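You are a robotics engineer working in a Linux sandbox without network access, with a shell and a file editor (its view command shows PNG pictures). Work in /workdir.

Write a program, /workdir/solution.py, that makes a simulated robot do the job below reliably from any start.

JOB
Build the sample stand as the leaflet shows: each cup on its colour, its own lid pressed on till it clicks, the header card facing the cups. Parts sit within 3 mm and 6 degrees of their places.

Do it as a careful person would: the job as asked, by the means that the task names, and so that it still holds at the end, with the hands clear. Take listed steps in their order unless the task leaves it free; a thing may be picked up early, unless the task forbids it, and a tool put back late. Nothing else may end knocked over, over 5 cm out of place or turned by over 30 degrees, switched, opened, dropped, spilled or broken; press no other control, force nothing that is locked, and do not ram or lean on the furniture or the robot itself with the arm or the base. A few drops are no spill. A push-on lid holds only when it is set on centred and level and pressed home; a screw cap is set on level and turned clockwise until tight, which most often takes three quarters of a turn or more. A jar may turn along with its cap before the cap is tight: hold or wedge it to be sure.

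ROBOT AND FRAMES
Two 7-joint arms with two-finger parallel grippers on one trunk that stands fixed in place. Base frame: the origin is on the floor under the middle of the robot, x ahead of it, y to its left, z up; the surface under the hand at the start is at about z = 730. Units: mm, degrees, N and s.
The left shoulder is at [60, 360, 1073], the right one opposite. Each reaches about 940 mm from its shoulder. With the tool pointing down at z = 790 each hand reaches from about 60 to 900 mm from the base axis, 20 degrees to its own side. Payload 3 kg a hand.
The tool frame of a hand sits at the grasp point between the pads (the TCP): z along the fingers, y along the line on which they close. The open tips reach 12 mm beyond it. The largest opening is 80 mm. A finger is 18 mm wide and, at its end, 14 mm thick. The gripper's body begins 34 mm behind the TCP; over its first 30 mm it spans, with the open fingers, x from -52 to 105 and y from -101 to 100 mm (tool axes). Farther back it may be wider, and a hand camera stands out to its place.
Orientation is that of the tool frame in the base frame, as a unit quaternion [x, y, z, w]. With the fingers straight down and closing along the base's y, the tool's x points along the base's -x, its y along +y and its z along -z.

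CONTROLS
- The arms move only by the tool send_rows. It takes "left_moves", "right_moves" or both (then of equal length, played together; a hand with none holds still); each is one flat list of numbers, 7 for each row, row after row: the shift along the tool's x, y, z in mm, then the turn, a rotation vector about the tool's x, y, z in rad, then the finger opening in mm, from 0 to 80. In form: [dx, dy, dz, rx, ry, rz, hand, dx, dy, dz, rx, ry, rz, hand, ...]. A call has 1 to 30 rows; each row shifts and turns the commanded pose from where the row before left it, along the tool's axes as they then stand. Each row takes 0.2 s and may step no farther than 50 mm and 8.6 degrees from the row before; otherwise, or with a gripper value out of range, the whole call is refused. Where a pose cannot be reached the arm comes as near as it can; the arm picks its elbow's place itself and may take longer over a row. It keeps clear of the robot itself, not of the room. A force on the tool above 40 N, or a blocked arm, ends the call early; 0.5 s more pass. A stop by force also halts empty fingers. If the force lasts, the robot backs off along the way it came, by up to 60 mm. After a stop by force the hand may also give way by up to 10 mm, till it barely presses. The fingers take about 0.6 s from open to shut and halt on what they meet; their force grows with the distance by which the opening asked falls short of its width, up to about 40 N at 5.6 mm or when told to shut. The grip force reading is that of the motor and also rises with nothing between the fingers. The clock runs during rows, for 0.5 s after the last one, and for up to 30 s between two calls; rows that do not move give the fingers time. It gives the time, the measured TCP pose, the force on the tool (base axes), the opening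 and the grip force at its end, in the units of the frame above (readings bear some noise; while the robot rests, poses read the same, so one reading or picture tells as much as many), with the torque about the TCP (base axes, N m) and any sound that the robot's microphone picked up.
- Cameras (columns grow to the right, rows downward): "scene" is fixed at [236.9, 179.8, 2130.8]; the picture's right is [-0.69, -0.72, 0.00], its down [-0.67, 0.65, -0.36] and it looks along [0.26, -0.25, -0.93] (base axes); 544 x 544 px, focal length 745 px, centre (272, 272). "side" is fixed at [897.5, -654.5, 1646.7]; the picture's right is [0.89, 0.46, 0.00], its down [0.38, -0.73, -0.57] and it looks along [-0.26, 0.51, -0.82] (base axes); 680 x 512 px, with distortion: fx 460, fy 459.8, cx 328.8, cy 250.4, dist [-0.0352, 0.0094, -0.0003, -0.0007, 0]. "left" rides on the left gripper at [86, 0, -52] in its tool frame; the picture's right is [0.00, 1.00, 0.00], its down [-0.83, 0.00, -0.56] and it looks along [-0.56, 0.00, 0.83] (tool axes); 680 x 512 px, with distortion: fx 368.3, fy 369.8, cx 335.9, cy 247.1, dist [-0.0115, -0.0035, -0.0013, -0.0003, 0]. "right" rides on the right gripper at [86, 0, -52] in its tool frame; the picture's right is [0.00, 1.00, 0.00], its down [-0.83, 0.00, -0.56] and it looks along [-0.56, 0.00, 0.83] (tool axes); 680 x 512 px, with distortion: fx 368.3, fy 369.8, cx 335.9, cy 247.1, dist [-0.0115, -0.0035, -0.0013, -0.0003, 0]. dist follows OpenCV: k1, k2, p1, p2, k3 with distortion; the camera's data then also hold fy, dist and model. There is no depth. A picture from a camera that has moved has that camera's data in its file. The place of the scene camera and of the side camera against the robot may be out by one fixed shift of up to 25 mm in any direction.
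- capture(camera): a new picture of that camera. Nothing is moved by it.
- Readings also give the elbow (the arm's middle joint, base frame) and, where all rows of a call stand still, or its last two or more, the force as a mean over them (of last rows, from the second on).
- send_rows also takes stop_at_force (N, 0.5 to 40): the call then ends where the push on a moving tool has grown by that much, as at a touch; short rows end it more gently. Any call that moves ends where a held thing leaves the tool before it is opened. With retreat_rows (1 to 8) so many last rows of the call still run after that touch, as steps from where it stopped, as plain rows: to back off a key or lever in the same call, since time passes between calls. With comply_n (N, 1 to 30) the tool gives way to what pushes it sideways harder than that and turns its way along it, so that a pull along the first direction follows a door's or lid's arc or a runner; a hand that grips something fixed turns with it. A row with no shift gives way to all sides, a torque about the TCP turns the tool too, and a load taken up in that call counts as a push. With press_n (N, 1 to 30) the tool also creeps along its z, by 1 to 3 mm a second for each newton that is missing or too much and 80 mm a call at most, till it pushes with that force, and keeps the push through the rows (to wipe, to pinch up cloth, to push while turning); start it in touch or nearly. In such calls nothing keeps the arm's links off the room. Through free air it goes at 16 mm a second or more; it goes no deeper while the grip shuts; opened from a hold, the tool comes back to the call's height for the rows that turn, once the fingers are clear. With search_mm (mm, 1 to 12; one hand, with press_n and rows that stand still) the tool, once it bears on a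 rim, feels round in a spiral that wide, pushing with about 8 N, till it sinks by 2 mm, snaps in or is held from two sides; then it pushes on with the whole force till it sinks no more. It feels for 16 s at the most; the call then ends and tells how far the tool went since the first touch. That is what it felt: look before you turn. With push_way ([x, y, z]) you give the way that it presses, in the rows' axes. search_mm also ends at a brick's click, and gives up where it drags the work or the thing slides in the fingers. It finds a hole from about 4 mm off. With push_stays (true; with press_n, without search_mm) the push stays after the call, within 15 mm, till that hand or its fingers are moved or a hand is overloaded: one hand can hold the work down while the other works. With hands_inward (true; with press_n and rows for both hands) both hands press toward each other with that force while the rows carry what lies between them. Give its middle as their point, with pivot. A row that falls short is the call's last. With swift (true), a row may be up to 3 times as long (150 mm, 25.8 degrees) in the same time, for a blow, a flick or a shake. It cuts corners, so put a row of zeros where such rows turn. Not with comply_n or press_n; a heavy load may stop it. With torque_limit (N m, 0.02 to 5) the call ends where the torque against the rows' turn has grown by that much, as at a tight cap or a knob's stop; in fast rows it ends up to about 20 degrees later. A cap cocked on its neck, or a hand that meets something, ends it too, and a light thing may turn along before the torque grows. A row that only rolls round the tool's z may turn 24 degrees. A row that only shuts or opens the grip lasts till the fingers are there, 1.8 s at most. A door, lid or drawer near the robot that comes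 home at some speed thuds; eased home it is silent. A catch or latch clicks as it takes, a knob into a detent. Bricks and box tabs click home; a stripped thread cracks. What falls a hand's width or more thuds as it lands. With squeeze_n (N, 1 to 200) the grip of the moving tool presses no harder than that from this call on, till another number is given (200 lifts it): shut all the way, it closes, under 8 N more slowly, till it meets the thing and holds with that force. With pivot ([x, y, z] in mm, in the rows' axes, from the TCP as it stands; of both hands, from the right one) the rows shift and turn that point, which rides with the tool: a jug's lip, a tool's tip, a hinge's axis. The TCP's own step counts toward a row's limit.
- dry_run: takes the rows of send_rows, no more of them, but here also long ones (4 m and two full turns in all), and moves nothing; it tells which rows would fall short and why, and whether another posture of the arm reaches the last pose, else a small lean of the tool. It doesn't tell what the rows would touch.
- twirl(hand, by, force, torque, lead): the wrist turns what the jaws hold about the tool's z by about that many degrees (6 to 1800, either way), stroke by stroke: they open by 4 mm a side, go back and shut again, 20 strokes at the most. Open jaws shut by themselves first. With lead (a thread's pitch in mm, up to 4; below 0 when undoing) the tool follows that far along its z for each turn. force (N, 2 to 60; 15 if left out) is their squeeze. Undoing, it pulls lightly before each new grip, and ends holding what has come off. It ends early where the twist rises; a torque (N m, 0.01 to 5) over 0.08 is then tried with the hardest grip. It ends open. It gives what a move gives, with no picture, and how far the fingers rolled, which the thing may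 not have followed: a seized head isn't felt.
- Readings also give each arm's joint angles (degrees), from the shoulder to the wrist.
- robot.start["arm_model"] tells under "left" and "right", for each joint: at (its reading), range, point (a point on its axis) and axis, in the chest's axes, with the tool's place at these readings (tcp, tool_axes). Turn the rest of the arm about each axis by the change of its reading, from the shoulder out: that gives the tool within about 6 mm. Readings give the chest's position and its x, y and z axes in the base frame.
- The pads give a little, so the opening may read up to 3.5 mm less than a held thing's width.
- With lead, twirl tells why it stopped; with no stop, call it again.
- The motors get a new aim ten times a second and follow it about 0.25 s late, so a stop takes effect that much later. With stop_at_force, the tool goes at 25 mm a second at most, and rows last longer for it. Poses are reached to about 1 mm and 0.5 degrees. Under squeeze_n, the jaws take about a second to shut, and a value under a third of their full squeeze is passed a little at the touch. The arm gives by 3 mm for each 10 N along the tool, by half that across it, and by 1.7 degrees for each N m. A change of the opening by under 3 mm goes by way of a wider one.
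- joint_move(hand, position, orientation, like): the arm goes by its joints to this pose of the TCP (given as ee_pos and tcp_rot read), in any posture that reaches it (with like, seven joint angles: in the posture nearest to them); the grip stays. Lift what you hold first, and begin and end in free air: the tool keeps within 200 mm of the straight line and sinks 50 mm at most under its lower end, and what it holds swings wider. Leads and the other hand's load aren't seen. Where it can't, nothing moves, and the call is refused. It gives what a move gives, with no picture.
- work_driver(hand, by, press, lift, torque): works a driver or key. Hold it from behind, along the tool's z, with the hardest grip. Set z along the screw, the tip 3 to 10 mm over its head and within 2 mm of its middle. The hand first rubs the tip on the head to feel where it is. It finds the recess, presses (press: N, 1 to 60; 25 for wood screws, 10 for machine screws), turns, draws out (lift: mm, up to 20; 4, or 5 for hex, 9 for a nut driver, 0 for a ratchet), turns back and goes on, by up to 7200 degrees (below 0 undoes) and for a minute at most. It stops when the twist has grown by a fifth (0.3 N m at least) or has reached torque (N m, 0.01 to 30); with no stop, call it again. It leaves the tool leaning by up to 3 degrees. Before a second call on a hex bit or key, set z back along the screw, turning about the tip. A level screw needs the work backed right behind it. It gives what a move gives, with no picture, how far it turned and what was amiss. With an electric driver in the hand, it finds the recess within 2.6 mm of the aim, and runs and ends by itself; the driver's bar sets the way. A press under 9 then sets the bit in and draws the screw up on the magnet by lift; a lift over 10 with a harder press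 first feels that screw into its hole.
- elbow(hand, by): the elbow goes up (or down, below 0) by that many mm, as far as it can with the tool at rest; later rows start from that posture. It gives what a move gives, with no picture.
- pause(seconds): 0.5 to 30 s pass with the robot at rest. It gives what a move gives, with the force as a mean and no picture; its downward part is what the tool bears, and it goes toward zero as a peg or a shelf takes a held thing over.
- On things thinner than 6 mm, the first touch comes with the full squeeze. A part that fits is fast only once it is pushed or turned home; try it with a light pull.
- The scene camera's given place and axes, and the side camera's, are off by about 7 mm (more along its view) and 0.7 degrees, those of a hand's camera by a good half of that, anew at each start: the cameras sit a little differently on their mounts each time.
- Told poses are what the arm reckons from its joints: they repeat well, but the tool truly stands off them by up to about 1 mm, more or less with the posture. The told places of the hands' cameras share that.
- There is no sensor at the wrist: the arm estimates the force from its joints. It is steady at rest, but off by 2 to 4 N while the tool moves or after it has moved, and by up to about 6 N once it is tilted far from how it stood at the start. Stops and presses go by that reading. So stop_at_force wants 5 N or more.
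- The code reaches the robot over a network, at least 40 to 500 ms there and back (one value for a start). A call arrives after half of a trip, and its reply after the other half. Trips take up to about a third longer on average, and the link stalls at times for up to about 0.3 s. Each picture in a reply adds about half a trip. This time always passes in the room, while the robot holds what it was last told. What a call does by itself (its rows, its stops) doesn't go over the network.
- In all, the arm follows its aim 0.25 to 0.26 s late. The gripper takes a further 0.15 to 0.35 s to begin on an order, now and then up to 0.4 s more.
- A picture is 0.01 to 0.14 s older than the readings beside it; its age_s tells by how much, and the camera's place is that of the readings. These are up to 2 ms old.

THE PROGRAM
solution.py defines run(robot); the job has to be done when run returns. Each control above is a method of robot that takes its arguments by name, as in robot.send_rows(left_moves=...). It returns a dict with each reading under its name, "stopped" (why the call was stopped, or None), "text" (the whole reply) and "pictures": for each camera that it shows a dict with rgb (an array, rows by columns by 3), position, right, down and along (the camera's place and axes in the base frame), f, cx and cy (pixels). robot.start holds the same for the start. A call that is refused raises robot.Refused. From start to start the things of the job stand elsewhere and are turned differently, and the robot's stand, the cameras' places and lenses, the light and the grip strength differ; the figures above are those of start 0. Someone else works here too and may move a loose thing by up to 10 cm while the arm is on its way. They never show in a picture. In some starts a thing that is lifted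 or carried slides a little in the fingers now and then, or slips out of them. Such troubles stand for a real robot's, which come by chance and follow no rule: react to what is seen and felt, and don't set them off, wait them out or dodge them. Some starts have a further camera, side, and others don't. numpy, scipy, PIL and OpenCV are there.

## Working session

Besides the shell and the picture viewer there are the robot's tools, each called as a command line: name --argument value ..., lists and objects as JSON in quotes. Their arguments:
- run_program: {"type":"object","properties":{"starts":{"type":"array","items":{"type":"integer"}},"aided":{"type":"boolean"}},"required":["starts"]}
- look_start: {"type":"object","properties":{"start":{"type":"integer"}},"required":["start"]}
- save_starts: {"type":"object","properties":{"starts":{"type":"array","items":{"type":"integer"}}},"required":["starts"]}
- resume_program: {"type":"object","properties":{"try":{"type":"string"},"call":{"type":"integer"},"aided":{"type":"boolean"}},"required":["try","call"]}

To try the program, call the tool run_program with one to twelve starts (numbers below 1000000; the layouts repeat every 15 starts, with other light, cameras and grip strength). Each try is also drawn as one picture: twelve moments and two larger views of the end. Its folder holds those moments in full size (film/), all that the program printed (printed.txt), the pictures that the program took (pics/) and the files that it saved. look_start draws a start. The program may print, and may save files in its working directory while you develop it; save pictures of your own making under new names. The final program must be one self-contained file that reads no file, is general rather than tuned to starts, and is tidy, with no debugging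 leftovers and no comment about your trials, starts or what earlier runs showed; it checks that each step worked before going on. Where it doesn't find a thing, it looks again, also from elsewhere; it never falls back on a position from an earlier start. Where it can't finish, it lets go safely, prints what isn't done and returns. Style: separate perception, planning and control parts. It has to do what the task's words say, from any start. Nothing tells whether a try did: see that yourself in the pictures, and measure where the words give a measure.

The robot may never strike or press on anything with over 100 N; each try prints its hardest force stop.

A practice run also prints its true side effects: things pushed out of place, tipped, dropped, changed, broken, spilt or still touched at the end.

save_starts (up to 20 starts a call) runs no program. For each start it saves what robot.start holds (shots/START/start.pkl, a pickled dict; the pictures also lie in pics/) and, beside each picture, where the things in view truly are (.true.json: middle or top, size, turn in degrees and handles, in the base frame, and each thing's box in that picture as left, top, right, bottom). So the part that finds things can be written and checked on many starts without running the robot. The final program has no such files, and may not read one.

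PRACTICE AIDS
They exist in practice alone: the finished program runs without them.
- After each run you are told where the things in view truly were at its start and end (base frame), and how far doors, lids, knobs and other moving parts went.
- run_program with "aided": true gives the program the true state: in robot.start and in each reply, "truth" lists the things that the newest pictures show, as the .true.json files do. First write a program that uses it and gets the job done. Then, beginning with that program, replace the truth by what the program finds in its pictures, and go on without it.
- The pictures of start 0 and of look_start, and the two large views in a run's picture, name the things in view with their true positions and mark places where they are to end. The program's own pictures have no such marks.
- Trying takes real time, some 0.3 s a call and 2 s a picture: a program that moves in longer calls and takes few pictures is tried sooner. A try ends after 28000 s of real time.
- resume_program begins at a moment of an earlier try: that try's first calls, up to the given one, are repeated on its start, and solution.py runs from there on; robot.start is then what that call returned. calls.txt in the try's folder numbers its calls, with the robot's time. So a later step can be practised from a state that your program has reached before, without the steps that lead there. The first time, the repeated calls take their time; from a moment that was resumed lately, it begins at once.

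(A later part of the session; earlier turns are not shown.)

```bash
cd /workdir; cat src/g_job.py src/h_steps.py
```

```text
# ======================================================================================
# The job
# ======================================================================================

TABLE, TRAVEL_HEIGHT = 730.0, 215.0
PARKING = (400, 520, 1020, 0)
SURVEY = ((400, 400, 1000, 0), (400, 110, 1000, 0), (650, 110, 1000, 0), (650, 400, 1000, 0),
          (810, 430, 1040, -90), (560, 300, 960, -90), (660, 170, 980, -165))
SQUEEZE = {'upright': 30, 'shelf': 200, 'peg': 20, 'cup': 1.5, 'lid': 20, 'card': 30}
UP = np.array([0.0, 0.0, 1.0])


def mirrored(side, x, y, z, yaw):
    """A pose of the left hand, pointing down, or its mirror image for the right one."""
    return flat(x, SIDES[side] * y, z, SIDES[side] * yaw) @ DOWN


def raised(pose, height):
    return shift(z=height) @ pose


@dataclass
class Hold:
    """A part between an arm's fingers, with its pose in the tool frame."""
    arm: Arm
    thing: Thing
    held: np.ndarray
    opening: float

    @property
    def pose(self):
        return self.arm.pose @ self.held

    @property
    def shape(self):
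        if self.thing.kind != 'cup':
            return self.thing.shape
        return Squeezed(self.thing.shape, min(1.0, (self.arm.width + 1) / (2 * CUP_RADIUS[self.thing.colour])))

    def tool_for(self, pose):
        return pose @ inverse(self.held)


class Workbench:
    """What is where, and the looking and moving that all steps share."""

    def __init__(self, robot):
        link = Link(robot)
        self.arms = {side: Arm(link, side) for side in SIDES}
        self.base, self.shelf = Thing('base', base_shape()), Thing('shelf', shelf_shape())
        self.card, self.holder = Thing('card', card_shape()), Thing('holder', holder_shape())
        self.uprights = [Thing('upright', upright_shape()) for _ in range(2)]
        self.pegs = [Thing('peg', peg_shape()) for _ in range(2)]
        self.cups = [Thing('cup', cup_shape(colour), colour) for colour in COLOURS]
        self.lids = [Thing('lid', lid_shape(colour), colour) for colour in COLOURS]
        self.parts = [self.base, self.shelf, self.card, *self.cups, *self.uprights, *self.lids, *self.pegs]
        self.things = [*self.parts, self.holder]
        self.level, self.planner = TABLE, None

    def others(self, picture, thing, pose):
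        return blockers(picture, thing.shape, pose, self.things, thing)

    def travel(self, arm, goal, step=45.0):
        for other in self.arms.values():
            if other is not arm:
                self.park(other)
        arm.move(*route(arm.side, arm.pose, goal, self.level + TRAVEL_HEIGHT), step=step)

    def park(self, arm):
        goal = mirrored(arm.side, *PARKING)
        if gap(arm.pose, goal)[0] > 30:
            arm.move(*route(arm.side, arm.pose, goal, self.level + TRAVEL_HEIGHT))

    def tour(self, arm):
        pictures = []
        for view in SURVEY:
            self.travel(arm, mirrored(arm.side, *view))
            pictures.append(arm.look())
        return pictures

    def survey(self):
        """Looks over the table with both hands, calibrates their cameras and finds the parts."""
        pictures = []
        for arm in self.arms.values():
            own = self.tour(arm)
            calibrate_on_fingers(arm.camera, own[:3])
            learn_table_tint(arm.camera, own, self.level)
            pictures += own
        for thing in self.parts:
            backing, pose = find(thing, pictures, self.things, self.level)
            thing.pose = pose if backing > 0.3 else None
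            if thing is self.base:
                self.level += adjust(pictures, [thing], (10, 8, 6, 4, 3, 2))
            if thing is self.card:
                self.holder.pose = raised(thing.pose, -CARD_SEAT)
        self.level += adjust(pictures, [thing for thing in self.things if thing.pose is not None])
        self.planner = Planner(self.things, Surroundings(pictures, self.things, self.level), self.level)

    def see_again(self, thing, picture):
        """Updates the pose of a part that stands on the table. False if it isn't there any more."""
        fit = confirm(thing, thing.pose, [picture], self.others(picture, thing, thing.pose), STANDING)
        if fit.good():
            thing.pose = fit.pose
        return fit.good()

    def stand(self):
        """The base with all that is mounted on it."""
        members = [(self.base.shape, np.eye(4))] + [(t.shape, t.seat) for t in self.things if t.seat is not None]
        return Thing('stand', Group(members), pose=self.base.pose)

    def move_stand(self, pose):
        self.base.pose = pose
        for thing in self.things:
            if thing.seat is not None:
                thing.pose = pose @ thing.seat

    def see_base(self, hold, picture):
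        others = [(hold.thing.shape, picture.hand @ hold.held)]
        fit = confirm(self.stand(), self.base.pose, [picture], others, (1, 1, 0.4, 0.03, 0.03, 0.2))
        if not fit.good(0.4):
            raise Trouble('the base is not where it was')
        self.move_stand(fit.pose)

    def see_hold(self, hold, picture):
        fit = fit_in_hand(hold.shape, hold.held, picture, SOFT_IN_HAND if hold.thing.kind == 'cup' else IN_HAND)
        if not fit.good(0.4):
            raise Trouble(f'the {hold.thing} is not in the fingers')
        hold.held = fit.pose

    def pick(self, plan):
        arm, thing, expected = self.arms[plan.side], plan.thing, plan.thing.pose
        arm.opening = plan.opening
        self.travel(arm, raised(plan.pick, 65))
        if not self.see_again(thing, arm.look()):
            raise Trouble(f'the {thing} is not where it was')
        tool = thing.pose @ inverse(expected) @ plan.pick
        clear = apply(thing.pose, thing.shape.corners())[:, 2].max() - tool[2, 3] + FINGER_TIP + 8
        arm.move(raised(tool, clear + 12), step=20)
        arm.settle(raised(tool, clear), 6 * UP, tolerance=0.8, tries=2)
        if arm.feel(UP * (tool - arm.pose)[2, 3], 7) > 2.5:
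            raise Trouble(f'the fingers met something on the way to the {thing}')
        width = arm.shut(SQUEEZE[thing.kind])
        if not 0.75 * plan.grip.width - 1.5 < width < plan.grip.width + 2:
            raise Trouble(f'the fingers missed the {thing}')
        thing.pose = thing.seat = None
        arm.slide(25 * UP, step=8)
        return Hold(arm, thing, inverse(plan.grip.tool), plan.grip.width + 8)

    def let_go(self, hold):
        arm = hold.arm
        hold.thing.pose = hold.pose
        arm.open(hold.opening)
        arm.slide(20 * UP, step=8)
        arm.slide(40 * UP)

    def fetch(self, thing, seats, ignore=()):
        """Takes the part so that it can go to one of the (seat, cost) pairs. Returns the hold and that seat."""
        for _ in range(3):
            targets = [(self.base.pose @ seat @ symmetry, cost) for seat, cost in seats for symmetry in symmetries(thing)]
            plans = self.planner.plans(thing, targets, ignore)
            if plans:
                return self.pick(plans[0]), inverse(self.base.pose) @ plans[0].target
            plans = self.planner.relays(thing, targets, ignore)
            if not plans:
                break
            self.set_down(self.pick(plans[0]), plans[0].target)
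        raise Trouble(f'no hand can take the {thing} to its place')

    def set_down(self, hold, pose):
        self.travel(hold.arm, raised(hold.tool_for(pose), 30), 30)
        self.see_hold(hold, hold.arm.look())
        hold.arm.feel(UP * ((pose - hold.pose)[2, 3] - 1), 5)
        self.let_go(hold)
        hold.thing.pose = flat(*hold.thing.pose[:2, 3], self.level, yaw_of(hold.thing.pose))

    def hover(self, hold, seat, offset):
        """Carries the part to an offset from its seat, and measures both part and base there."""
        self.travel(hold.arm, shift(*offset) @ hold.tool_for(self.base.pose @ seat), 30)
        picture = hold.arm.look()
        self.see_hold(hold, picture)
        self.see_base(hold, picture)
        return picture

    def see_seated(self, thing, seat, arm, spread=(2, 2, 3, 2, 2, 2)):
        picture = arm.look()
        pose = self.base.pose @ seat
        fit = confirm(thing, pose, [picture], self.others(picture, thing, pose), spread)
        thing.pose, thing.seat = fit.pose, inverse(self.base.pose) @ fit.pose
        return fit, untwist(inverse(pose) @ fit.pose)


class Assembly(Workbench):
    """The leaflet's steps."""

    def lag(self, hold, seat, way):
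        """How far the held part still is from its seat, along a direction."""
        return (self.base.pose @ seat - hold.pose)[:3, 3] @ way

    def insert(self, hold, seat, way, depth, point=(0, 0, 0), beyond=2.0):
        """Pushes a part home along a direction; its opening begins so far before the seat."""
        arm = hold.arm
        entry = shift(*-(depth + 3) * way) @ hold.tool_for(self.base.pose @ seat) @ DEV_ERROR
        arm.settle(entry, -6 * way, apply(hold.held, point))
        arm.feel((self.lag(hold, seat, way) + beyond) * way)
        for _ in range(3):
            note('rel', untwist(inverse(self.base.pose @ seat) @ hold.pose), arm.force)
            if self.lag(hold, seat, way) < 1.5:
                return
            arm.press(way, 9, search_mm=3)
        raise Trouble(f'the {hold.thing} does not go in')

    def fit_upright(self, upright):
        taken = [other.seat for other in self.uprights if other.seat is not None]
        seats = [flat(x, ROW_Y, MORTISE_FLOOR) for x in span(MORTISE_X)]
        hold, seat = self.fetch(upright, [(seat, 0) for seat in seats if all(gap(seat, t)[0] > 50 for t in taken)])
        depth = BASE_TOP - MORTISE_FLOOR
        self.hover(hold, seat, (depth + 14) * UP)
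        self.insert(hold, seat, -UP, depth)
        self.let_go(hold)
        self.see_seated(upright, seat, hold.arm)

    def fit_shelf(self, shelf):
        first, second = sorted((apply(t.seat, [0, 0, SHOULDER]) for t in self.uprights), key=lambda point: point[0])
        x, y, _ = second - first
        seat = flat(*(first + second)[:2] / 2, MORTISE_FLOOR + SHOULDER, np.degrees(np.arctan2(y, x)))
        hold, seat = self.fetch(shelf, [(seat, 0)], self.uprights)
        depth = UPRIGHT_HEIGHT - SHOULDER
        self.hover(hold, seat, (depth + 16) * UP)
        self.insert(hold, seat, -UP, depth)
        self.let_go(hold)
        self.see_seated(shelf, seat, hold.arm, (1, 1, 2, 1, 1, 0.5))

    def fit_peg(self, peg):
        taken = [other.seat for other in self.pegs if other.seat is not None]
        seats = [flat(*t.seat[:2, 3], MORTISE_FLOOR + CROSS_HOLE_Z - PEG_SIDE / 2, yaw_of(t.seat)) for t in self.uprights]
        seats = [(seat, 0) for seat in seats if all(gap(seat, t)[0] > 50 for t in taken)]
        hold, seat = self.fetch(peg, seats, [self.shelf, *self.uprights])
        way, depth = (self.base.pose @ seat)[:3, 1], PEG_HALF + 11
        self.hover(hold, seat, -(depth + 9) * way + 8 * UP)
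        self.insert(hold, seat, way, depth, (0, PEG_HALF, 0), -0.3)
        self.let_go(hold)
        self.see_seated(peg, seat, hold.arm)

    def place_cup(self, cup):
        seat = flat(*apply(self.shelf.seat, [DOT_X[cup.colour], 0, 0])[:2], BASE_TOP)
        hold, seat = self.fetch(cup, [(seat, 0)], [self.shelf])
        depth = SHELF_TOP - BASE_TOP
        self.hover(hold, seat, (depth + 14) * UP)
        hold.arm.settle(raised(hold.tool_for(self.base.pose @ seat), depth + 3), 6 * UP, hold.held[:3, 3], 0.6)
        hold.arm.feel(self.lag(hold, seat, -UP) * -UP)
        self.let_go(hold)
        self.see_seated(cup, seat, hold.arm, (2, 2, 2, 2, 2, FIXED))

    def press_lid(self, lid):
        cup = self.cups[COLOURS.index(lid.colour)]
        seat = flat(*apply(cup.seat, [0, 0, CUP_HEIGHT[cup.colour]])[:2], BASE_TOP + CUP_HEIGHT[cup.colour] - LID_OVERLAP)
        hold, seat = self.fetch(lid, [(seat, 0)], [cup])
        arm = hold.arm
        self.hover(hold, seat, (LID_OVERLAP + 20) * UP)
        arm.settle(raised(hold.tool_for(self.base.pose @ seat), LID_OVERLAP + 3), 6 * UP, hold.held[:3, 3])
        arm.feel(-12 * UP, 5)
        for force in (6, 12, 18, 24, 30):
            note('rel', untwist(inverse(self.base.pose @ seat) @ hold.pose), arm.force)
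            if arm.press(-UP, force, 1.6):
                break
        note('rel', untwist(inverse(self.base.pose @ seat) @ hold.pose), arm.force)
        self.let_go(hold)
        self.see_seated(lid, seat, arm, (2, 2, 3, 3, 3, FIXED))

    def fit_card(self, card):
        hold, seat = self.fetch(card, [(shift(0, SLOT_Y, SLOT_FLOOR), 0)], [self.holder])
        depth = BASE_TOP - SLOT_FLOOR
        self.hover(hold, seat, (depth + 14) * UP)
        self.insert(hold, seat, -UP, depth)
        self.let_go(hold)
        self.see_seated(card, seat, hold.arm)

    def steps(self):
        return ([(self.fit_upright, t) for t in self.uprights] + [(self.fit_shelf, self.shelf)]
                + [(self.fit_peg, t) for t in self.pegs] + [(self.place_cup, t) for t in self.cups]
                + [(self.press_lid, t) for t in self.lids] + [(self.fit_card, self.card)])
```

```bash
cd /workdir; cat src/c_vision.py
```

```text
# ======================================================================================
# Perception: pictures, and fitting shapes to their edges
# ======================================================================================

FIXED = 1e-3

# Ranges of log(red / green), log(blue / green) and log(brightness), each less that of the table's mat.
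TINTS = {
    'mat': ((-0.06, 0.055), (-0.07, 0.055), (-1.3, 0.5)),
    'shaded mat': ((-0.08, 0.10), (-0.09, 0.08), (-1.3, 0.5)),
    'side table': ((0.19, 0.27), (-0.085, -0.01), (-0.5, 0.7)),
    'wood': ((0.29, 0.70), (-0.50, -0.13), (-1.7, 1.0)),
    'shelf': ((0.16, 0.36), (-0.26, -0.03), (0.1, 1.3)),
    'peg': ((0.20, 0.64), (-0.14, 0.12), (-1.7, 0.1)),
    'paper': ((0.09, 0.27), (-0.03, 0.14), (-1.0, 1.3)),
    'pale': ((0.09, 0.27), (-0.10, 0.06), (-0.5, 1.3)),
    'teal': ((-0.40, -0.06), (0.03, 0.30), (-2.0, -0.3)),
    'yellow': ((0.15, 0.60), (-2.00, -0.48), (-1.7, 1.3)),
    'green': ((-1.00, -0.16), (-0.80, -0.11), (-2.0, 0.8)),
    'red': ((0.70, 2.00), (-0.35, 0.25), (-2.0, 0.8)),
    'blue': ((-1.00, -0.08), (0.33, 1.20), (-2.0, 0.8)),
    'black': ((0.02, 0.27), (0.03, 0.26), (-3.0, -0.2)),
    'ink': ((-0.15, 0.27), (-0.15, 0.30), (-3.5, -1.05)),
}
BIT = {tint: 1 << index for index, tint in enumerate(TINTS)}
BIT['table'] = BIT['shaded mat'] | BIT['side table']


class Camera:
    """What is known of one hand's camera."""

    def __init__(self):
        self.mounts = []
        self.correction = np.eye(4)
        self.table_tint = None

    @property
    def told_mount(self):
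        return twist(np.median(self.mounts, axis=0))


class Picture:
    """One picture of a hand camera."""

    def __init__(self, data, camera, tool, opening):
        self.camera, self.opening = camera, opening
        self.told = shift(*data['position'])
        self.told[:3, :3] = Rotation.from_matrix(np.array([data['right'], data['down'], data['along']]).T).as_matrix()
        camera.mounts.append(untwist(inverse(tool) @ self.told))
        self.tool = self.told @ inverse(camera.told_mount)
        self.nudge = np.eye(4)
        self.focal = np.array([data['f'], data.get('fy', data['f'])])
        self.centre = np.array([data['cx'], data['cy']]) - 0.4
        self.distortion = np.array(data.get('dist', np.zeros(5)), float)
        self.rgb = np.asarray(data['rgb'])
        self.smooth = cv2.GaussianBlur(self.rgb.astype(np.float32), (0, 0), 0.8)
        self.size = np.array(self.rgb.shape[1::-1])
        self.grain = np.median(np.linalg.norm(self.smooth[::4, 1:] - self.smooth[::4, :-1], axis=2))
        self.fingers = finger_shape(opening)

    @property
    def pose(self):
        return self.told @ self.nudge @ self.camera.correction

    @property
    def eye(self):
        return self.pose[:3, 3]

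    @property
    def hand(self):
        """The pose of the tool that carries the camera."""
        return self.told @ self.nudge @ inverse(self.told) @ self.tool

    def project(self, points):
        """Pixels of points in the base frame, and whether they lie in the picture."""
        local = apply(inverse(self.pose), points)
        depth = np.maximum(local[..., 2], 1.0)
        x, y = (np.clip(local[..., i] / depth, -1.5, 1.5) for i in (0, 1))
        k1, k2, p1, p2, k3 = self.distortion
        r2 = x * x + y * y
        radial = 1 + r2 * (k1 + r2 * (k2 + r2 * k3))
        bent = np.stack([x * radial + 2 * p1 * x * y + p2 * (r2 + 2 * x * x),
                         y * radial + p1 * (r2 + 2 * y * y) + 2 * p2 * x * y], -1)
        pixels = bent * self.focal + self.centre
        return pixels, (local[..., 2] > 20) & np.all((pixels > 4) & (pixels < self.size - 5), axis=-1)

    def on_level(self, pixels, z):
        """Where the rays through these pixels meet a level plane."""
        matrix = np.array([[self.focal[0], 0, self.centre[0]], [0, self.focal[1], self.centre[1]], [0, 0, 1]])
        plain = cv2.undistortPoints(np.array(pixels, float).reshape(-1, 1, 2), matrix, self.distortion)[:, 0]
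        rays = np.c_[plain, np.ones(len(plain))] @ self.pose[:3, :3].T
        return self.eye + rays * (z - self.eye[2]) / np.minimum(rays[:, 2:], -1e-3)

    @cached_property
    def hues(self):
        red, green, blue = cv2.split(cv2.GaussianBlur(self.smooth, (0, 0), 1.0) + 4)
        return np.log(np.dstack([red / green, blue / green, (red + green + blue) / 3]))

    @cached_property
    def tints(self):
        """For each pixel, one bit for each tint that it may be."""
        hues = self.hues - self.camera.table_tint.astype(np.float32)
        bits = np.zeros(self.rgb.shape[:2], np.uint16)
        for tint, ranges in TINTS.items():
            bits[cv2.inRange(hues, *np.array(ranges).T) > 0] |= BIT[tint]
        return bits

    def silhouette(self, pairs):
        """The pixels that these (shape, pose) pairs take up."""
        mask = np.zeros(self.rgb.shape[:2], np.uint8)
        for shape, pose in pairs:
            for body, _ in shape.solids:
                corners = apply(pose, body.corners)
                if apply(inverse(self.pose), corners)[:, 2].max() > 20:
                    cv2.fillConvexPoly(mask, cv2.convexHull(self.project(corners)[0].round().astype(np.int32)), 1)
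        return cv2.dilate(mask, np.ones((5, 5), np.uint8)) > 0

    def covered(self, points, others, grow=0.6):
        """Which points lie behind the fingers or behind other (shape, pose) pairs."""
        hidden = np.zeros(len(points), bool)
        for shape, pose in [(self.fingers, self.hand), *others]:
            into = inverse(pose)
            free = np.flatnonzero(~hidden)
            hidden[free] = shape.hides(apply(into, points[free]), apply(into, self.eye), grow)
        return hidden


def lookup(image, pixels):
    columns, rows = (np.clip(pixels[..., i].round().astype(int), 0, image.shape[1 - i] - 1) for i in (0, 1))
    return image[rows, columns]


def sample(image, pixels):
    pixels = np.asarray(pixels, np.float32)
    flat_pixels = pixels.reshape(-1, 2)
    padded = np.resize(flat_pixels, (-(-len(flat_pixels) // 1024), 1024, 2))
    values = cv2.remap(image, padded, None, cv2.INTER_LINEAR, borderMode=cv2.BORDER_REPLICATE)
    return values.reshape(-1, *image.shape[2:])[:len(flat_pixels)].reshape(pixels.shape[:-1] + image.shape[2:])


class Outline:
    """The edge points of a shape that a picture should show."""

    def __init__(self, picture, shape, pose, others=(), own_fingers=False):
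        self.picture = picture
        eye = apply(inverse(pose), picture.eye)
        points, tangents, rims = shape.edges(eye)
        keep = np.flatnonzero(picture.project(apply(pose, points))[1])
        if not own_fingers:
            keep = keep[~shape.hides(points[keep], eye)]
            keep = keep[~picture.covered(apply(pose, points[keep]), others)]
        self.points, self.tangents, self.rims = points[keep], tangents[keep], rims[keep]

    def __len__(self):
        return len(self.points)

    def place(self, pose):
        """The points in the base frame, their pixels, and the edges' normals in the picture."""
        points = apply(pose, self.points)
        pixels = self.picture.project(points)[0]
        along = self.picture.project(points + 0.2 * self.tangents @ pose[:3, :3].T)[0] - pixels
        along /= np.linalg.norm(along, axis=1, keepdims=True) + 1e-9
        return points, pixels, np.c_[-along[:, 1], along[:, 0]]

    def match(self, pose, reach):
        """Looks across each edge, so many pixels to either side, for the edge in the picture."""
        picture = self.picture
        points, pixels, normals = self.place(pose)
        steps = np.arange(-reach - 1, reach + 1.01, 0.5)
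        across = pixels[:, None] + steps[:, None] * normals[:, None]
        along = np.c_[normals[:, 1], -normals[:, 0]][:, None]
        profile = np.mean([sample(picture.smooth, across + k * along) for k in (-1.6, 0, 1.6)], axis=0)
        change = profile[:, 2:] - profile[:, :-2]
        slope = np.linalg.norm(change, axis=2) * ~(self.rims[:, None] & (change.sum(2) > 0))
        steps = steps[1:-1]
        peaks = np.zeros_like(slope)
        peaks[:, 1:-1] = slope[:, 1:-1] * ((slope[:, 1:-1] >= slope[:, 2:]) & (slope[:, 1:-1] > slope[:, :-2]))
        floor = 1.3 * picture.grain + 0.012 * profile.mean((1, 2))
        contrast = np.maximum(peaks / floor[:, None] - 1, 0)
        best = np.argmax(np.sqrt(np.minimum(contrast, 8)) * np.exp(-(steps / reach) ** 2), axis=1)
        rows, best = np.arange(len(best)), best.clip(1, len(steps) - 2)
        before, peak, after = (slope[rows, best + k] for k in (-1, 0, 1))
        error = steps[best] + np.clip(0.25 * (before - after) / np.minimum(before - 2 * peak + after, -1e-6), -0.3, 0.3)
        certainty = np.clip(contrast[rows, best] / 2, 0, 1)

        local = apply(inverse(picture.pose), points)
        scaled = normals * picture.focal / local[:, 2:]
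        pull = np.c_[scaled, -(scaled * local[:, :2]).sum(1) / local[:, 2]] @ picture.pose[:3, :3].T
        weight = certainty / (1 + (error / (0.25 * reach)) ** 2) ** 2
        return Matches(points, pull, error, weight, (certainty > 0.15) & (np.abs(error) < 1.0))


@dataclass
class Matches:
    """Edge points with their offsets in pixels, and the pixels per mm by which a shift moves them."""
    points: np.ndarray
    pull: np.ndarray
    error: np.ndarray
    weight: np.ndarray
    hit: np.ndarray

    def jacobian(self, frame):
        """How the offsets answer to a small twist of the points in this frame."""
        pull = self.pull @ frame[:3, :3]
        return np.c_[pull, np.radians(np.cross(apply(inverse(frame), self.points), pull))]


@dataclass
class Fit:
    pose: np.ndarray
    agreement: float
    points: int

    def good(self, agreement=0.55, points=25):
        return self.agreement >= agreement and self.points >= points


def edge_score(outline, pose, moves):
    """How well the outline lies on the picture's edges after each of these shifts."""
    picture = outline.picture
    points, pixels, normals = outline.place(pose)
    pick = slice(None, None, max(1, len(points) // 160))
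    points, pixels, normals, rims = points[pick], pixels[pick], normals[pick], outline.rims[pick]
    rates = np.stack([picture.project(points + axis)[0] - pixels for axis in np.eye(3)])
    moved = pixels + np.tensordot(moves, rates, 1)
    ahead, behind = sample(picture.smooth, moved + 1.2 * normals), sample(picture.smooth, moved - 1.2 * normals)
    floor = 4 * picture.grain + 0.06 * (ahead + behind).mean(-1)
    step = np.linalg.norm(ahead - behind, axis=-1) / floor * ~(rims & ((ahead - behind).sum(-1) > 0))
    return (step ** 2 / (1 + step ** 2)).mean(1) * len(outline)


def grid(reach, step, axes=np.eye(3)[:2]):
    ticks = np.arange(-reach, reach + step / 2, step)
    return np.array(list(itertools.product(ticks, repeat=len(axes)))) @ axes


def snap(shape, poses, pictures, moves, others=()):
    """Of these poses, each with each of the shifts, the one that fits the pictures best."""
    best, best_score = poses[0], -1.0
    for pose in poses:
        outlines = [o for o in (Outline(p, shape, pose, others) for p in pictures) if len(o) > 8]
        if outlines:
            scores = sum(edge_score(o, pose, moves) for o in outlines) / (sum(map(len, outlines)) + 10)
            if scores.max() > best_score:
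                best, best_score = shift(*moves[scores.argmax()]) @ pose, scores.max()
    return best


def refine(shape, pose, pictures, spread, others=(), reaches=(5, 3.5, 2.5, 2, 2), frame=None):
    """Fits a pose to the pictures' edges. The spread (mm and degrees, in the frame, by default the
    shape's own) is how far each of its six freedoms is expected to be off."""
    frame = pose if frame is None else frame
    stiffness, change = 1 / np.square(spread), np.zeros(6)
    fitted, matches = pose, []
    for index, reach in enumerate(reaches):
        if index in (0, 2):
            outlines = [o for o in (Outline(p, shape, fitted, others) for p in pictures) if len(o) > 8]
        if not outlines:
            return Fit(pose, 0.0, 0)
        normal, drive = np.diag(stiffness), -stiffness * change
        matches = [outline.match(fitted, reach) for outline in outlines]
        for match in matches:
            jacobian = match.jacobian(frame @ twist(change))
            normal = normal + jacobian.T @ (jacobian * match.weight[:, None])
            drive = drive + jacobian.T @ (match.weight * match.error)
        change = change + np.linalg.solve(normal, drive)
        fitted = frame @ twist(change) @ inverse(frame) @ pose
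    hits = np.concatenate([match.hit for match in matches])
    return Fit(fitted, hits.mean(), len(hits))


def calibrate_on_fingers(camera, pictures):
    """Finds the camera's shift on its mount from where its pictures show the fingers."""
    camera.correction = np.eye(4)
    for reach, step in ((12, 0.8), (0.8, 0.2)):
        moves = grid(reach, step, np.eye(3))
        score = 0
        for picture in pictures:
            outline = Outline(picture, picture.fingers, picture.hand, own_fingers=True)
            score = score + edge_score(outline, picture.hand, -moves @ picture.pose[:3, :3].T)
        camera.correction = camera.correction @ shift(*moves[np.argmax(score)])


def adjust(pictures, things, reaches=(6, 4, 3, 2, 2)):
    """Fits the cameras' mounts, the things on the table and the table's height to all pictures at once.
    Returns the change of that height."""
    cameras = list({id(p.camera): p.camera for p in pictures}.values())
    spreads = ([[5, 5, 5, 0.6, 0.6, 0.6]] * len(cameras) + [[0.35, 0.35, 0.35, 0.04, 0.04, 0.04]] * len(pictures)
               + [[5, 5, FIXED, FIXED, FIXED, 5]] * len(things) + [[FIXED, FIXED, 5, FIXED, FIXED, FIXED]])
    stiffness = 1 / np.square(np.ravel(spreads))
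    slot = {id(item): 6 * i + np.arange(6) for i, item in enumerate([*cameras, *pictures, *things, None])}
    change = np.zeros(len(stiffness))
    for item in cameras:
        change[slot[id(item)]] = untwist(item.correction)
    for item in pictures:
        change[slot[id(item)]] = untwist(item.nudge)
    for index, reach in enumerate(reaches):
        if index in (0, 2):
            outlines = [(None, Outline(p, p.fingers, p.hand, own_fingers=True)) for p in pictures]
            outlines += [(t, Outline(p, t.shape, t.pose, blockers(p, t.shape, t.pose, things, t)))
                         for p in pictures for t in things if p.project(t.pose[:3, 3])[1] or t.radius > 100]
        normal, drive = np.diag(stiffness), -stiffness * change
        for thing, outline in outlines:
            picture = outline.picture
            if len(outline) < 12:
                continue
            match = outline.match(picture.hand if thing is None else thing.pose, reach)
            blocks = [(picture.camera, -match.jacobian(picture.pose))]
            if thing is not None:
                blocks += [(picture, -match.jacobian(picture.told)), (thing, match.jacobian(thing.pose)),
                           (None, match.jacobian(np.eye(4)))]
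            columns = np.concatenate([slot[id(item)] for item, _ in blocks])
            jacobian = np.hstack([block for _, block in blocks])
            weight = match.weight * min(1.0, 150 / len(outline)) * (0.3 if thing is None else 1.0)
            normal[np.ix_(columns, columns)] += jacobian.T @ (jacobian * weight[:, None])
            drive[columns] += jacobian.T @ (weight * match.error)
        step = np.linalg.solve(normal, drive)
        change += step
        for item in cameras:
            item.correction = item.correction @ twist(step[slot[id(item)]])
        for item in pictures:
            item.nudge = item.nudge @ twist(step[slot[id(item)]])
        for item in things:
            item.pose = shift(z=step[-4]) @ item.pose @ twist(step[slot[id(item)]])
    return change[-4]


def blockers(picture, shape, pose, things, itself=None):
    """The (shape, pose) pairs of those things that may stand between the camera and a shape."""
    corners = shape.corners()
    middle = apply(pose, corners.mean(0)) - picture.eye
    distance = np.linalg.norm(middle)
    spread = np.arctan2(np.linalg.norm(corners - corners.mean(0), axis=1).max(), distance)
    found = []
    for thing in things:
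        if thing is not itself and thing.pose is not None:
            other = thing.middle - picture.eye
            angle = np.arccos(np.clip(other @ middle / np.linalg.norm(other) / distance, -1, 1))
            if angle < spread + np.arcsin(min(1.0, thing.radius / np.linalg.norm(other))):
                found.append((thing.shape, thing.pose))
    return found
```

```bash
cd /workdir; cat src/d_detect.py; for f in log.py blob.py x2.py build.sh t6.py data.py view.py; do echo "#### $f"; cat dev/$f; done
```

```text
# ======================================================================================
# Perception: finding the parts
# ======================================================================================

WORK_AREA = np.array([[270, -640], [1000, 640]])
ON_TABLE = (4, 4, FIXED, FIXED, FIXED, 5)
STANDING = (3, 3, 0.4, FIXED, FIXED, 3)
IN_HAND = (3, 0.3, 3, 0.5, 3, 0.5)
SOFT_IN_HAND = (0.05, 0.3, 3, 0.5, 3, FIXED)


def learn_table_tint(camera, pictures, level):
    """The mat is the commonest colour in the middle of the table."""
    spots = lattice(range(370, 830, 12), range(-400, 400, 12), [level])
    hues = []
    for picture in pictures:
        pixels, inside = picture.project(spots)
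        hues.append(sample(picture.hues, pixels[inside]))
    hues = np.vstack(hues)
    tint = np.median(hues, axis=0)
    for width in (0.12, 0.06, 0.04):
        tint = np.median(hues[np.abs(hues - tint)[:, :2].max(1) < width], axis=0)
    camera.table_tint = tint


def paint_match(picture, shape, poses, blind, occlusion=False):
    """For each pose and each of the shape's patches: the shares of its spots that are seen with the
    right and with a wrong colour."""
    poses = np.asarray(poses)
    right, wrong = [], []
    for tint, spots, wanted in shape.patches:
        if occlusion:
            spots = spots[shape.faces(spots, apply(inverse(poses[0]), picture.eye))]
        pixels, seen = picture.project(spots @ poses[:, :3, :3].transpose(0, 2, 1) + poses[:, None, :3, 3])
        seen &= ~lookup(blind, pixels)
        agrees = (lookup(picture.tints, pixels) & BIT[tint] > 0) == wanted
        right.append((seen & agrees).sum(1) / max(len(spots), 3))
        wrong.append((seen & ~agrees).sum(1) / max(len(spots), 3))
    return np.transpose(right), np.transpose(wrong)


def paint_score(picture, shape, poses, blind, occlusion=False):
    right, wrong = paint_match(picture, shape, poses, blind, occlusion)
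    return (right - wrong).mean(1)


def blobs(picture, tint, blind, level):
    """The middles and areas, on a level plane, of the picture's patches of one tint."""
    mask = ((picture.tints & BIT[tint] > 0) & ~blind).astype(np.uint8)
    mask = cv2.morphologyEx(mask, cv2.MORPH_OPEN, np.ones((3, 3), np.uint8))
    mask = cv2.morphologyEx(mask, cv2.MORPH_CLOSE, np.ones((3, 3), np.uint8))
    for contour in cv2.findContours(mask, cv2.RETR_LIST, cv2.CHAIN_APPROX_SIMPLE)[0]:
        if cv2.contourArea(contour) > 70:
            moments = cv2.moments(cv2.convexHull(picture.on_level(contour, level)[:, :2].astype(np.float32)))
            middle = np.array([moments['m10'], moments['m01']]) / max(moments['m00'], 1.0)
            if np.all((middle > WORK_AREA[0]) & (middle < WORK_AREA[1])):
                yield middle, moments['m00']


def guesses(thing, views, level, count):
    """The poses on the table at which patches of colour suggest the thing, the likeliest first."""
    shape, found = thing.shape, []
    turns = np.array([turn('z', yaw) for yaw in np.arange(0, max(shape.period, 1), min(15, 350 / thing.radius))])
    for picture, blind in views:
        patches = {}
        for tint, point, area in shape.marks:
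            if (tint, point[2]) not in patches:
                patches[tint, point[2]] = list(blobs(picture, tint, blind, level + point[2]))
            for middle, size in patches[tint, point[2]]:
                if 0.35 < size / area < 2.6:
                    poses = shift(*middle, level) @ turns @ shift(*-point[:2])
                    scores = paint_score(picture, shape, poses, blind)
                    found.append((scores.max(), poses[scores.argmax()]))
    rated = []
    for _, pose in sorted(found, key=lambda guess: -guess[0])[:40]:
        rated.append((sum(max(0.0, paint_score(p, shape, [pose], blind)[0]) ** 2 for p, blind in views), pose))
    kept = []
    for _, pose in sorted(rated, key=lambda guess: -guess[0]):
        if all(gap(pose, other)[0] > 18 or (shape.period == 360 and gap(pose, other)[1] > 90) for other in kept):
            kept.append(pose)
    return kept[:count]


def centre_on_paint(thing, pose, views):
    """Moves a pose over the table to where the thing's colours agree best with the pictures."""
    views = [(p, blind) for p, blind in views if paint_match(p, thing.shape, [pose], blind)[0].mean() > 0.2]
    for step in (4.0, 1.5):
        yaws = np.arange(-2, 3) * min(3 * step, 60 * step / thing.radius) if thing.shape.period else [0]
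        moves = sorted(lattice(step * np.arange(-2, 3), step * np.arange(-2, 3), yaws), key=np.linalg.norm)
        poses = [pose @ flat(x, y, 0, yaw) for x, y, yaw in moves]
        scores = np.zeros(len(poses))
        for picture, blind in views:
            scores += np.maximum(paint_score(picture, thing.shape, poses, blind, True), 0) ** 2
        pose = poses[scores.argmax()]
    return pose


def support(thing, pose, picture, blind, others):
    """From 0 to 1: how well a picture bears out this pose, by colours and by edges."""
    right, wrong = (shares[0] for shares in paint_match(picture, thing.shape, [pose], blind, True))
    seen = right + wrong
    outline = Outline(picture, thing.shape, pose, others)
    if seen.mean() < 0.3 or len(outline) < 20:
        return 0.0
    colours = right[seen > 0.2] / seen[seen > 0.2]
    edges = outline.match(pose, 2.5).hit.mean()
    return seen.mean() * np.clip(((colours.mean() + colours.min()) / 2 - 0.6) / 0.35, 0, 1) * np.clip((edges - 0.35) / 0.5, 0, 1)


def known(things, itself=None):
    return [(t.shape, t.pose) for t in things if t is not itself and t.pose is not None]


def views_of(pictures, others):
    """Each picture with the pixels that the fingers or other things take up."""
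    return [(picture, picture.silhouette([(picture.fingers, picture.hand), *others])) for picture in pictures]


def examine(thing, pose, views, others):
    """Fits a rough pose on the table to the nearest views. Returns their support and the pose."""
    views = [(p, blind) for p, blind in views if paint_score(p, thing.shape, [pose], blind, True)[0] > 0.15]
    views = sorted(views, key=lambda view: np.linalg.norm(view[0].eye - pose[:3, 3]))[:4]
    pictures = [picture for picture, _ in views]
    pose = snap(thing.shape, [pose], pictures, grid(4.8, 0.8), others)
    pose = refine(thing.shape, pose, pictures, ON_TABLE, others, (3.5, 3, 2.5, 2)).pose
    return sum(support(thing, pose, p, blind, others) for p, blind in views), pose


def find(thing, pictures, things, level):
    """The pose on the table that the pictures support best, and that support."""
    others = known(things, thing)
    views = views_of(pictures, others)
    found = [examine(thing, centre_on_paint(thing, pose, views), views, others)
             for pose in guesses(thing, views, level + thing.shape.stand, 4)]
    return max(found, key=lambda entry: entry[0], default=(0.0, None))


def confirm(thing, pose, pictures, others, spread, frame=None, reach=2.4):
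    """Fits a pose that is known to a few mm to close pictures."""
    fits = [refine(thing.shape, start, pictures, spread, others, frame=frame)
            for start in (pose, snap(thing.shape, [pose], pictures, grid(reach, 0.4), others))]
    return max(fits, key=lambda fit: fit.agreement)


def fit_in_hand(shape, held, picture, spread):
    """The pose in the tool frame of a shape between the fingers, where it may have slid or swung."""
    hand = picture.hand
    fit = refine(shape, hand @ held, [picture], spread, (), (8, 6, 4, 3, 2, 2), hand)
    if not fit.good(0.65):
        swings = [hand @ turn('y', angle) @ held for angle in sorted(np.arange(-15, 16, 2.5), key=abs)]
        pose = snap(shape, swings, [picture], grid(12, 0.6, hand[:3, [0, 2]].T))
        fit = max(fit, refine(shape, pose, [picture], spread, (), (6, 4, 3, 2, 2), hand), key=lambda fit: fit.agreement)
    return Fit(inverse(hand) @ fit.pose, fit.agreement, fit.points)


class Surroundings:
    """All that stands about besides the parts (leaflet, wall, the neighbours' things), as a height map.
    Space is free where a picture shows the bare table or a part behind it."""

    CELL = 8.0

    def __init__(self, pictures, things, level):
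        self.origin = np.array([200.0, -760.0, level])
        count = np.array([112, 190, 42])
        floor = self.origin + self.CELL * lattice(range(count[0]), range(count[1]), [0])
        filled = np.ones((count[2], len(floor)), bool)
        for picture in pictures:
            sight = self._free_sight(picture, things)
            for layer, cells in enumerate(filled):
                open_cells = np.flatnonzero(cells)
                points = floor[open_cells] + [0, 0, layer * self.CELL]
                pixels, inside = picture.project(points)
                cells[open_cells[inside & (np.linalg.norm(points - picture.eye, axis=1) < lookup(sight, pixels))]] = False
        self.heights = self.CELL * np.cumprod(filled, axis=0).sum(0).reshape(count[:2])
        self._limit_heights()
        solid = self.CELL * np.arange(count[2]) < self.heights[..., None]
        self.room = self.CELL * (ndimage.distance_transform_edt(~solid) - 0.5)

    @staticmethod
    def _free_sight(picture, things):
        """For each pixel, how far its ray is known to meet none of the surroundings."""
        sight = np.where(picture.tints & (BIT['mat'] | BIT['side table']) > 0, 750, 0).astype(np.float32)
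        for thing in things:
            if thing.pose is not None:
                behind = 40 if thing.kind == 'card' else thing.radius + 20
                sight[picture.silhouette([(thing.shape, thing.pose)])] = np.linalg.norm(thing.middle - picture.eye) + behind
        sight = cv2.erode(cv2.dilate(sight, np.ones((3, 3))), np.ones((7, 7)))
        _, labels, stats, _ = cv2.connectedComponentsWithStats((sight > 0).astype(np.uint8))
        sight[(stats[labels, cv2.CC_STAT_AREA] < 0.04 * sight.size) | picture.silhouette([(picture.fingers, picture.hand)])] = 0
        return sight

    def _limit_heights(self):
        """The pictures only bound the heights. Wide things are leaflets that lean back to the wall; the rest is low."""
        free = ndimage.binary_opening(self.heights == 0, np.ones((2, 2)))
        rows = np.arange(len(free))[:, None]
        front = np.maximum.accumulate(np.where(free, rows, -1), axis=0)
        heights = np.where((front >= 0) & ndimage.binary_opening(self.heights > 0, np.ones((2, 2))), self.heights, 0.0)
        wide = ndimage.binary_opening(ndimage.maximum_filter1d(heights > 0, 6, axis=0), np.ones((1, 32))) & (heights > 0)
        ramp = 1.8 * self.CELL * np.cumsum(np.maximum.accumulate(wide, axis=0), axis=0) - 10
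        self.heights = np.where(ramp > 0, ramp, np.minimum(heights, 72))
        self.heights[np.flatnonzero(free.sum(1) > 20).max():] = np.inf

    def distance(self, points):
        cells = (points - self.origin) / self.CELL
        return ndimage.map_coordinates(self.room, cells.T, order=1, mode='nearest')
#### log.py


# ---- development only ----
import pickle as _pk, time as _time
np.set_printoptions(precision=2, suppress=True, linewidth=200)
_T0 = _time.time(); _N = [0]; _C = [0]
def note(*a): print(f'[c{_C[0]} p{_N[0]} {_time.time()-_T0:.0f}s]', *a, flush=True)
def _wrap(cls, name, after):
    old = getattr(cls, name) if isinstance(cls, type) else cls[name]
    def new(*a, **k):
        r = old(*a, **k); after(r, *a, **k); return r
    setattr(cls, name, new) if isinstance(cls, type) else cls.__setitem__(name, new)
def _call(r, self, control, **k):
    _C[0] += 1
    extra = [l for l in r['text'].split('\n') if l and not l.startswith(('left_', 'right_', 'time_s', 'chest')) and 'joints allow' not in l]
    extra = [l.replace("the force on the tool changed by as much as was asked; the commanded pose now lies on the row's line, as far along as the tool got", 'touch') for l in extra]
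    if control != 'capture' and extra and extra != ['every row is in reach']: note(' ', control, {a: b for a, b in k.items() if 'moves' not in a and a != 'push_way'}, ' | '.join(extra)[:260])
_wrap(Link, 'call', _call)
def _look(p, self):
    _N[0] += 1
    _pk.dump(dict(rgb=cv2.imencode('.png', p.rgb)[1], told=p.told, tool=p.tool, opening=p.opening, side=self.side, corr=self.camera.correction, tint=self.camera.table_tint, focal=p.focal, centre=p.centre, dist=p.distortion), open(f'p{_N[0]}.pkl', 'wb'))
_wrap(Arm, 'look', _look)
_B = []
_wrap(Workbench, '__init__', lambda r, self, *a: _B.append(self))
def _dump(tag, thing, start, fit):
    _pk.dump(dict(kind=thing.kind, colour=thing.colour, start=start, pose=fit.pose, members=[(k, c, t.seat) for t in _B[0].things if t.seat is not None for k, c in [(t.kind, t.colour)]] if thing.kind == 'stand' else None), open(f'f{_N[0]}_{tag}_{thing.kind}.pkl', 'wb'))
    note(' ', tag, thing, f'agree {fit.agreement:.2f}/{fit.points}', 'moved', untwist(inverse(start) @ fit.pose) if tag == 'see' else untwist(fit.pose @ inverse(start)))
_wrap(globals(), 'confirm', lambda r, thing, pose, *a, **k: _dump('see', thing, pose, r))
_F = []
_wrap(globals(), 'fit_in_hand', lambda r, shape, held, *a, **k: _F.append((held, r)))
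_oldsee = Workbench.see_hold
def _see(self, hold, *a, **k):
    try: return _oldsee(self, hold, *a, **k)
    finally:
        if _F: _dump('hand', hold.thing, *_F.pop()); note('    width', hold.arm.width)
Workbench.see_hold = _see
_wrap(Arm, 'settle', lambda r, self, goal, *a, **k: note('  settle', untwist(inverse(goal) @ self.pose)))
_wrap(Arm, 'feel', lambda r, self, goal, *a, **k: note('  feel short', round(r, 2), 'F', self.force))
_wrap(Arm, 'shut', lambda r, self, f: note('  shut', r, self.read('finger_force')))
_oldpick = Workbench.pick
def _pick(self, plan, *a, **k):
    note('PICK', plan.thing, plan.side, 'cost', round(plan.cost, 1), 'at', plan.pick[:3, 3].round(), 'lean', round(180 - tilt_of(plan.pick)), 'roll', round(roll(plan.side, plan.pick)), round(roll(plan.side, plan.place)), 'w', plan.grip.width, round(plan.opening), 'to', plan.target[:2, 3].round())
    return _oldpick(self, plan, *a, **k)
Workbench.pick = _pick
def save_state(b, name):
    _pk.dump(dict(level=b.level, poses=[(t.pose, t.seat) for t in b.things], heights=b.planner.surroundings.heights, cams={s: (a.camera.correction, a.camera.table_tint, a.camera.told_mount, a.opening) for s, a in b.arms.items()}), open(f'state_{name}.pkl', 'wb'))
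    note('STATE', name)
def load_state(b, blob):
    S = _pk.loads(blob); b.level = S['level']
    for t, (p, s) in zip(b.things, S['poses']): t.pose, t.seat = p, s
    for s, a in b.arms.items():
        a.camera.correction, a.camera.table_tint, m, a.opening = S['cams'][s]; a.camera.mounts = [untwist(m)] * 7
    U = Surroundings.__new__(Surroundings); U.origin = np.array([200.0, -760.0, b.level]); U.heights = S['heights']
    U.room = 8 * (ndimage.distance_transform_edt(~(8 * np.arange(42) < U.heights[..., None])) - 0.5)
    b.planner = Planner(b.things, U, b.level)
#### blob.py
import sys,base64,zlib
print('import base64 as _b64, zlib as _zl')
print('BLOB = _zl.decompress(_b64.b64decode(%r))' % base64.b64encode(zlib.compress(open(sys.argv[1],'rb').read())).decode())
#### x2.py

DEV_ERROR = np.eye(4)
def run(robot):
    b = Assembly(robot); load_state(b, BLOB)
    for step, thing in b.steps():
        if thing.seat is None:
            step(thing); note('seat', thing, untwist(thing.seat))
            save_state(b, str(_C[0]))
#### build.sh
#!/bin/bash
# build.sh [extra dev file]: concatenates the modules
cd /workdir; cat src/[a-y]_*.py > dev/core.py
if [ -n "$1" ]; then cat dev/core.py "$@" > solution.py; else cp dev/core.py solution.py; fi
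python3 -m py_compile solution.py
#### t6.py
from data import *
import time,sys
def seats(th,k):
    if th.kind=='upright': return flat(MORTISE_X*(1 if k%2 else -1),ROW_Y,MORTISE_FLOOR)
    if th.kind=='shelf': return flat(0,ROW_Y,MORTISE_FLOOR+SHOULDER)
    if th.kind=='peg': return flat(MORTISE_X*(1 if k%2 else -1),ROW_Y,MORTISE_FLOOR+CROSS_HOLE_Z-4.4)
    if th.kind=='cup': return flat(DOT_X[th.colour],ROW_Y,BASE_TOP)
    if th.kind=='lid': return flat(DOT_X[th.colour],ROW_Y,BASE_TOP+CUP_HEIGHT[th.colour]-4)
    return flat(0,SLOT_Y,SLOT_FLOOR)
for s in eval(sys.argv[1]):
    cams,pics,things,level=solved(s); holder=Thing('holder',holder_shape(),pose=shift(z=-CARD_SEAT)@things[2].pose); things.append(holder); card=things[2]; home=card.pose; S=Surroundings(pics,things,level); P=Planner(things,S,level); base=things[0]; print('\n==',s,end=' ')
    for k in [8,9,1,15,16,3,4,5,6,7,10,11,12,13,14,2]:
        if k==2 and card.pose is not home:
            dr=P.drags(card,holder,[(home,0)]); print('HOME',len(dr),dr and dr[0].cost,end=' '); card.pose=home; holder.pose=shift(z=-CARD_SEAT)@home
        th=things[k]; t=time.time(); seat=base.pose@seats(th,k); T=[(seat@y,0) for y in symmetries(th)]
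        ign=[things[1],things[8],things[9]] if th.kind=='peg' else [things[1]] if th.kind=='cup' else [things[k-7]] if th.kind=='lid' else []
        pl=P.plans(th,T,ign); tag=''
        if not pl: pl=P.relays(th,T,ign); tag='RELAY'
        if not pl:
            dr=P.clearings(th,card,holder)
            if dr:
                d=dr[0]; print('DRAG',untwist(inverse(card.pose)@d.target)[[0,1,5]].round(),len(d.path),f'c{d.cost:.1f}',d.pick.grip.tool[0,3],f'{time.time()-t:.0f}s',end=' '); card.pose=d.target; holder.pose=shift(z=-CARD_SEAT)@card.pose
                pl=P.plans(th,T,ign) or P.relays(th,T,ign)
        if pl: p=pl[0]; print(th.colour[:3]+th.kind[:3],tag,p.pick.side[0],f'c{p.cost:.1f}','TIP' if p.pick.second is not None else '',f'lean{180-tilt_of(p.pick.tool):.0f}' if tilt_of(p.pick.tool)<179 else '',f'{time.time()-t:.0f}s' if time.time()-t>2 else '',end='| ')
        else: print(th,'NONE',f'{time.time()-t:.0f}s',end='| ')
        th.pose=seat; sys.stdout.flush()
#### data.py
from core import *
import pickle,glob,os
from tr import truth
from mos import load,bright,mosaic
np.set_printoptions(precision=2,suppress=True,linewidth=200)
STARTS=[0,1,2,3,4,6,7,10,11,14]
def survey(s):
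    cams={h:Camera() for h in('left','right')}; pics=[]
    for h in('right','left'):
        for i in range(7):
            d=load(f'006_start{s}',f'{h}{i}'); L=d['last']
            tool=shift(*L[h+'_ee_pos']); tool[:3,:3]=Rotation.from_quat(L[h+'_tcp_rot']).as_matrix()
            p=Picture(d['pic'],cams[h],tool,L[h+'_width']); p.name=f'{h}{i}'; pics.append(p)
    return cams,pics
def true_things(s):
    out=[]
    for t in truth(s%15):
        w=t['name'].split(); kind={'base':'base','shelf':'shelf','upright':'upright','peg':'peg','card':'card','cup':'cup','lid':'lid'}[w[-1]]
        out.append((kind,w[0] if kind in('cup','lid') else None,flat(*t['centre'][:2],730+(6.1 if kind=='card' else 0),t['yaw'])))
    return out
def overlay(p,items,scale=2):
    im=cv2.resize(bright(p.rgb),None,fx=scale,fy=scale,interpolation=cv2.INTER_CUBIC)
    for shape,pose,*oth in items:
        o=Outline(p,shape,pose,oth[0] if oth else ())
        if len(o)<1: continue
        m=o.match(pose,2)
        for u,h in zip(o.place(pose)[1],m.hit): cv2.circle(im,tuple(((u+.5)*scale*4-2).astype(int)),4,(0,255,255) if h else (255,0,0),-1,cv2.LINE_AA,2)
    return im
def kit():
    return [Thing('base',base_shape()),Thing('shelf',shelf_shape()),Thing('card',card_shape())]+[Thing('cup',cup_shape(c),c) for c in COLOURS]+[Thing('upright',upright_shape()) for _ in 'ab']+[Thing('lid',lid_shape(c),c) for c in COLOURS]+[Thing('peg',peg_shape()) for _ in 'ab']
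def solved(s):
    cams,pics=survey(s); S=pickle.load(open(f'/workdir/dev/S{s}.pkl','rb')); things=kit()
    for h,c in cams.items(): c.correction=S['cams'][h]; learn_table_tint(c,[p for p in pics if p.camera is c],730)
    for t,p in zip(things,S['poses']): t.pose=p
    return cams,pics,things,S['level']
def crop(p,shape,pose,others=(),size=60,scale=3,spots=True):
    im=overlay(p,[(shape,pose,others)],scale)
    if spots:
      for tint,sp,w in shape.patches:
        sp=sp[~shape.hides(sp,apply(inverse(pose),p.eye),-.4)]; u,_=p.project(apply(pose,sp)); ok=(lookup(p.tints,u)&BIT[tint]>0)==w
        for q,o in zip(u,ok): cv2.drawMarker(im,tuple(((q+.5)*scale).astype(int)),(0,255,0) if o else (255,0,255),cv2.MARKER_CROSS,6)
    c=(p.project(apply(pose,shape.corners().mean(0)))[0]*scale).astype(int); n=size*scale
    im=cv2.copyMakeBorder(im,n,n,n,n,0); c=np.clip(c,0,np.array(im.shape[1::-1])-2*n); return im[c[1]:c[1]+2*n,c[0]:c[0]+2*n].copy()
#### view.py
from data import *
import sys
def loadpic(run,n):
    d=pickle.load(open(f'/workdir/runs/{run}/p{n}.pkl','rb'))
    cam=Camera(); cam.correction=d['corr']; cam.table_tint=d['tint']
    T=d['told']; data=dict(position=T[:3,3],right=T[:3,0],down=T[:3,1],along=T[:3,2],f=d['focal'][0],fy=d['focal'][1],cx=d['centre'][0]+.4,cy=d['centre'][1]+.4,dist=d['dist'],rgb=cv2.imdecode(d['rgb'],1))
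    p=Picture(data,cam,d['tool'],d['opening']); p.side=d['side']; return p
def shape_of(k,c): return globals()[k+'_shape'](*([c] if c else []))
def fits(run,n,p):
    out=[]
    for f in sorted(glob.glob(f'/workdir/runs/{run}/f{n}_*.pkl')):
        d=pickle.load(open(f,'rb')); out.append((Group([(base_shape(),np.eye(4))]+[(shape_of(k,c),q) for k,c,q in d['members']]) if d['kind']=='stand' else shape_of(d['kind'],d['colour']),p.hand@d['pose'] if '_hand_' in f else d['pose']))
    return out
def show(run,n,scale=1):
    p=loadpic(run,n); F=fits(run,n,p)
    im=overlay(p,[(s,q,[o for o in F if o[0] is not s]) for s,q in F],2)
    im=cv2.resize(im,None,fx=scale/2,fy=scale/2,interpolation=cv2.INTER_AREA); cv2.putText(im,str(n),(5,22),0,.7,(255,255,0),2); return im
if __name__=='__main__':
    ns=sys.argv[2:]; mosaic([show(sys.argv[1],int(n),1.5 if len(ns)==1 else 1 if len(ns)<5 else .7) for n in ns],1 if len(ns)==1 else 2 if len(ns)<5 else 3,'/tmp/v.png')
```

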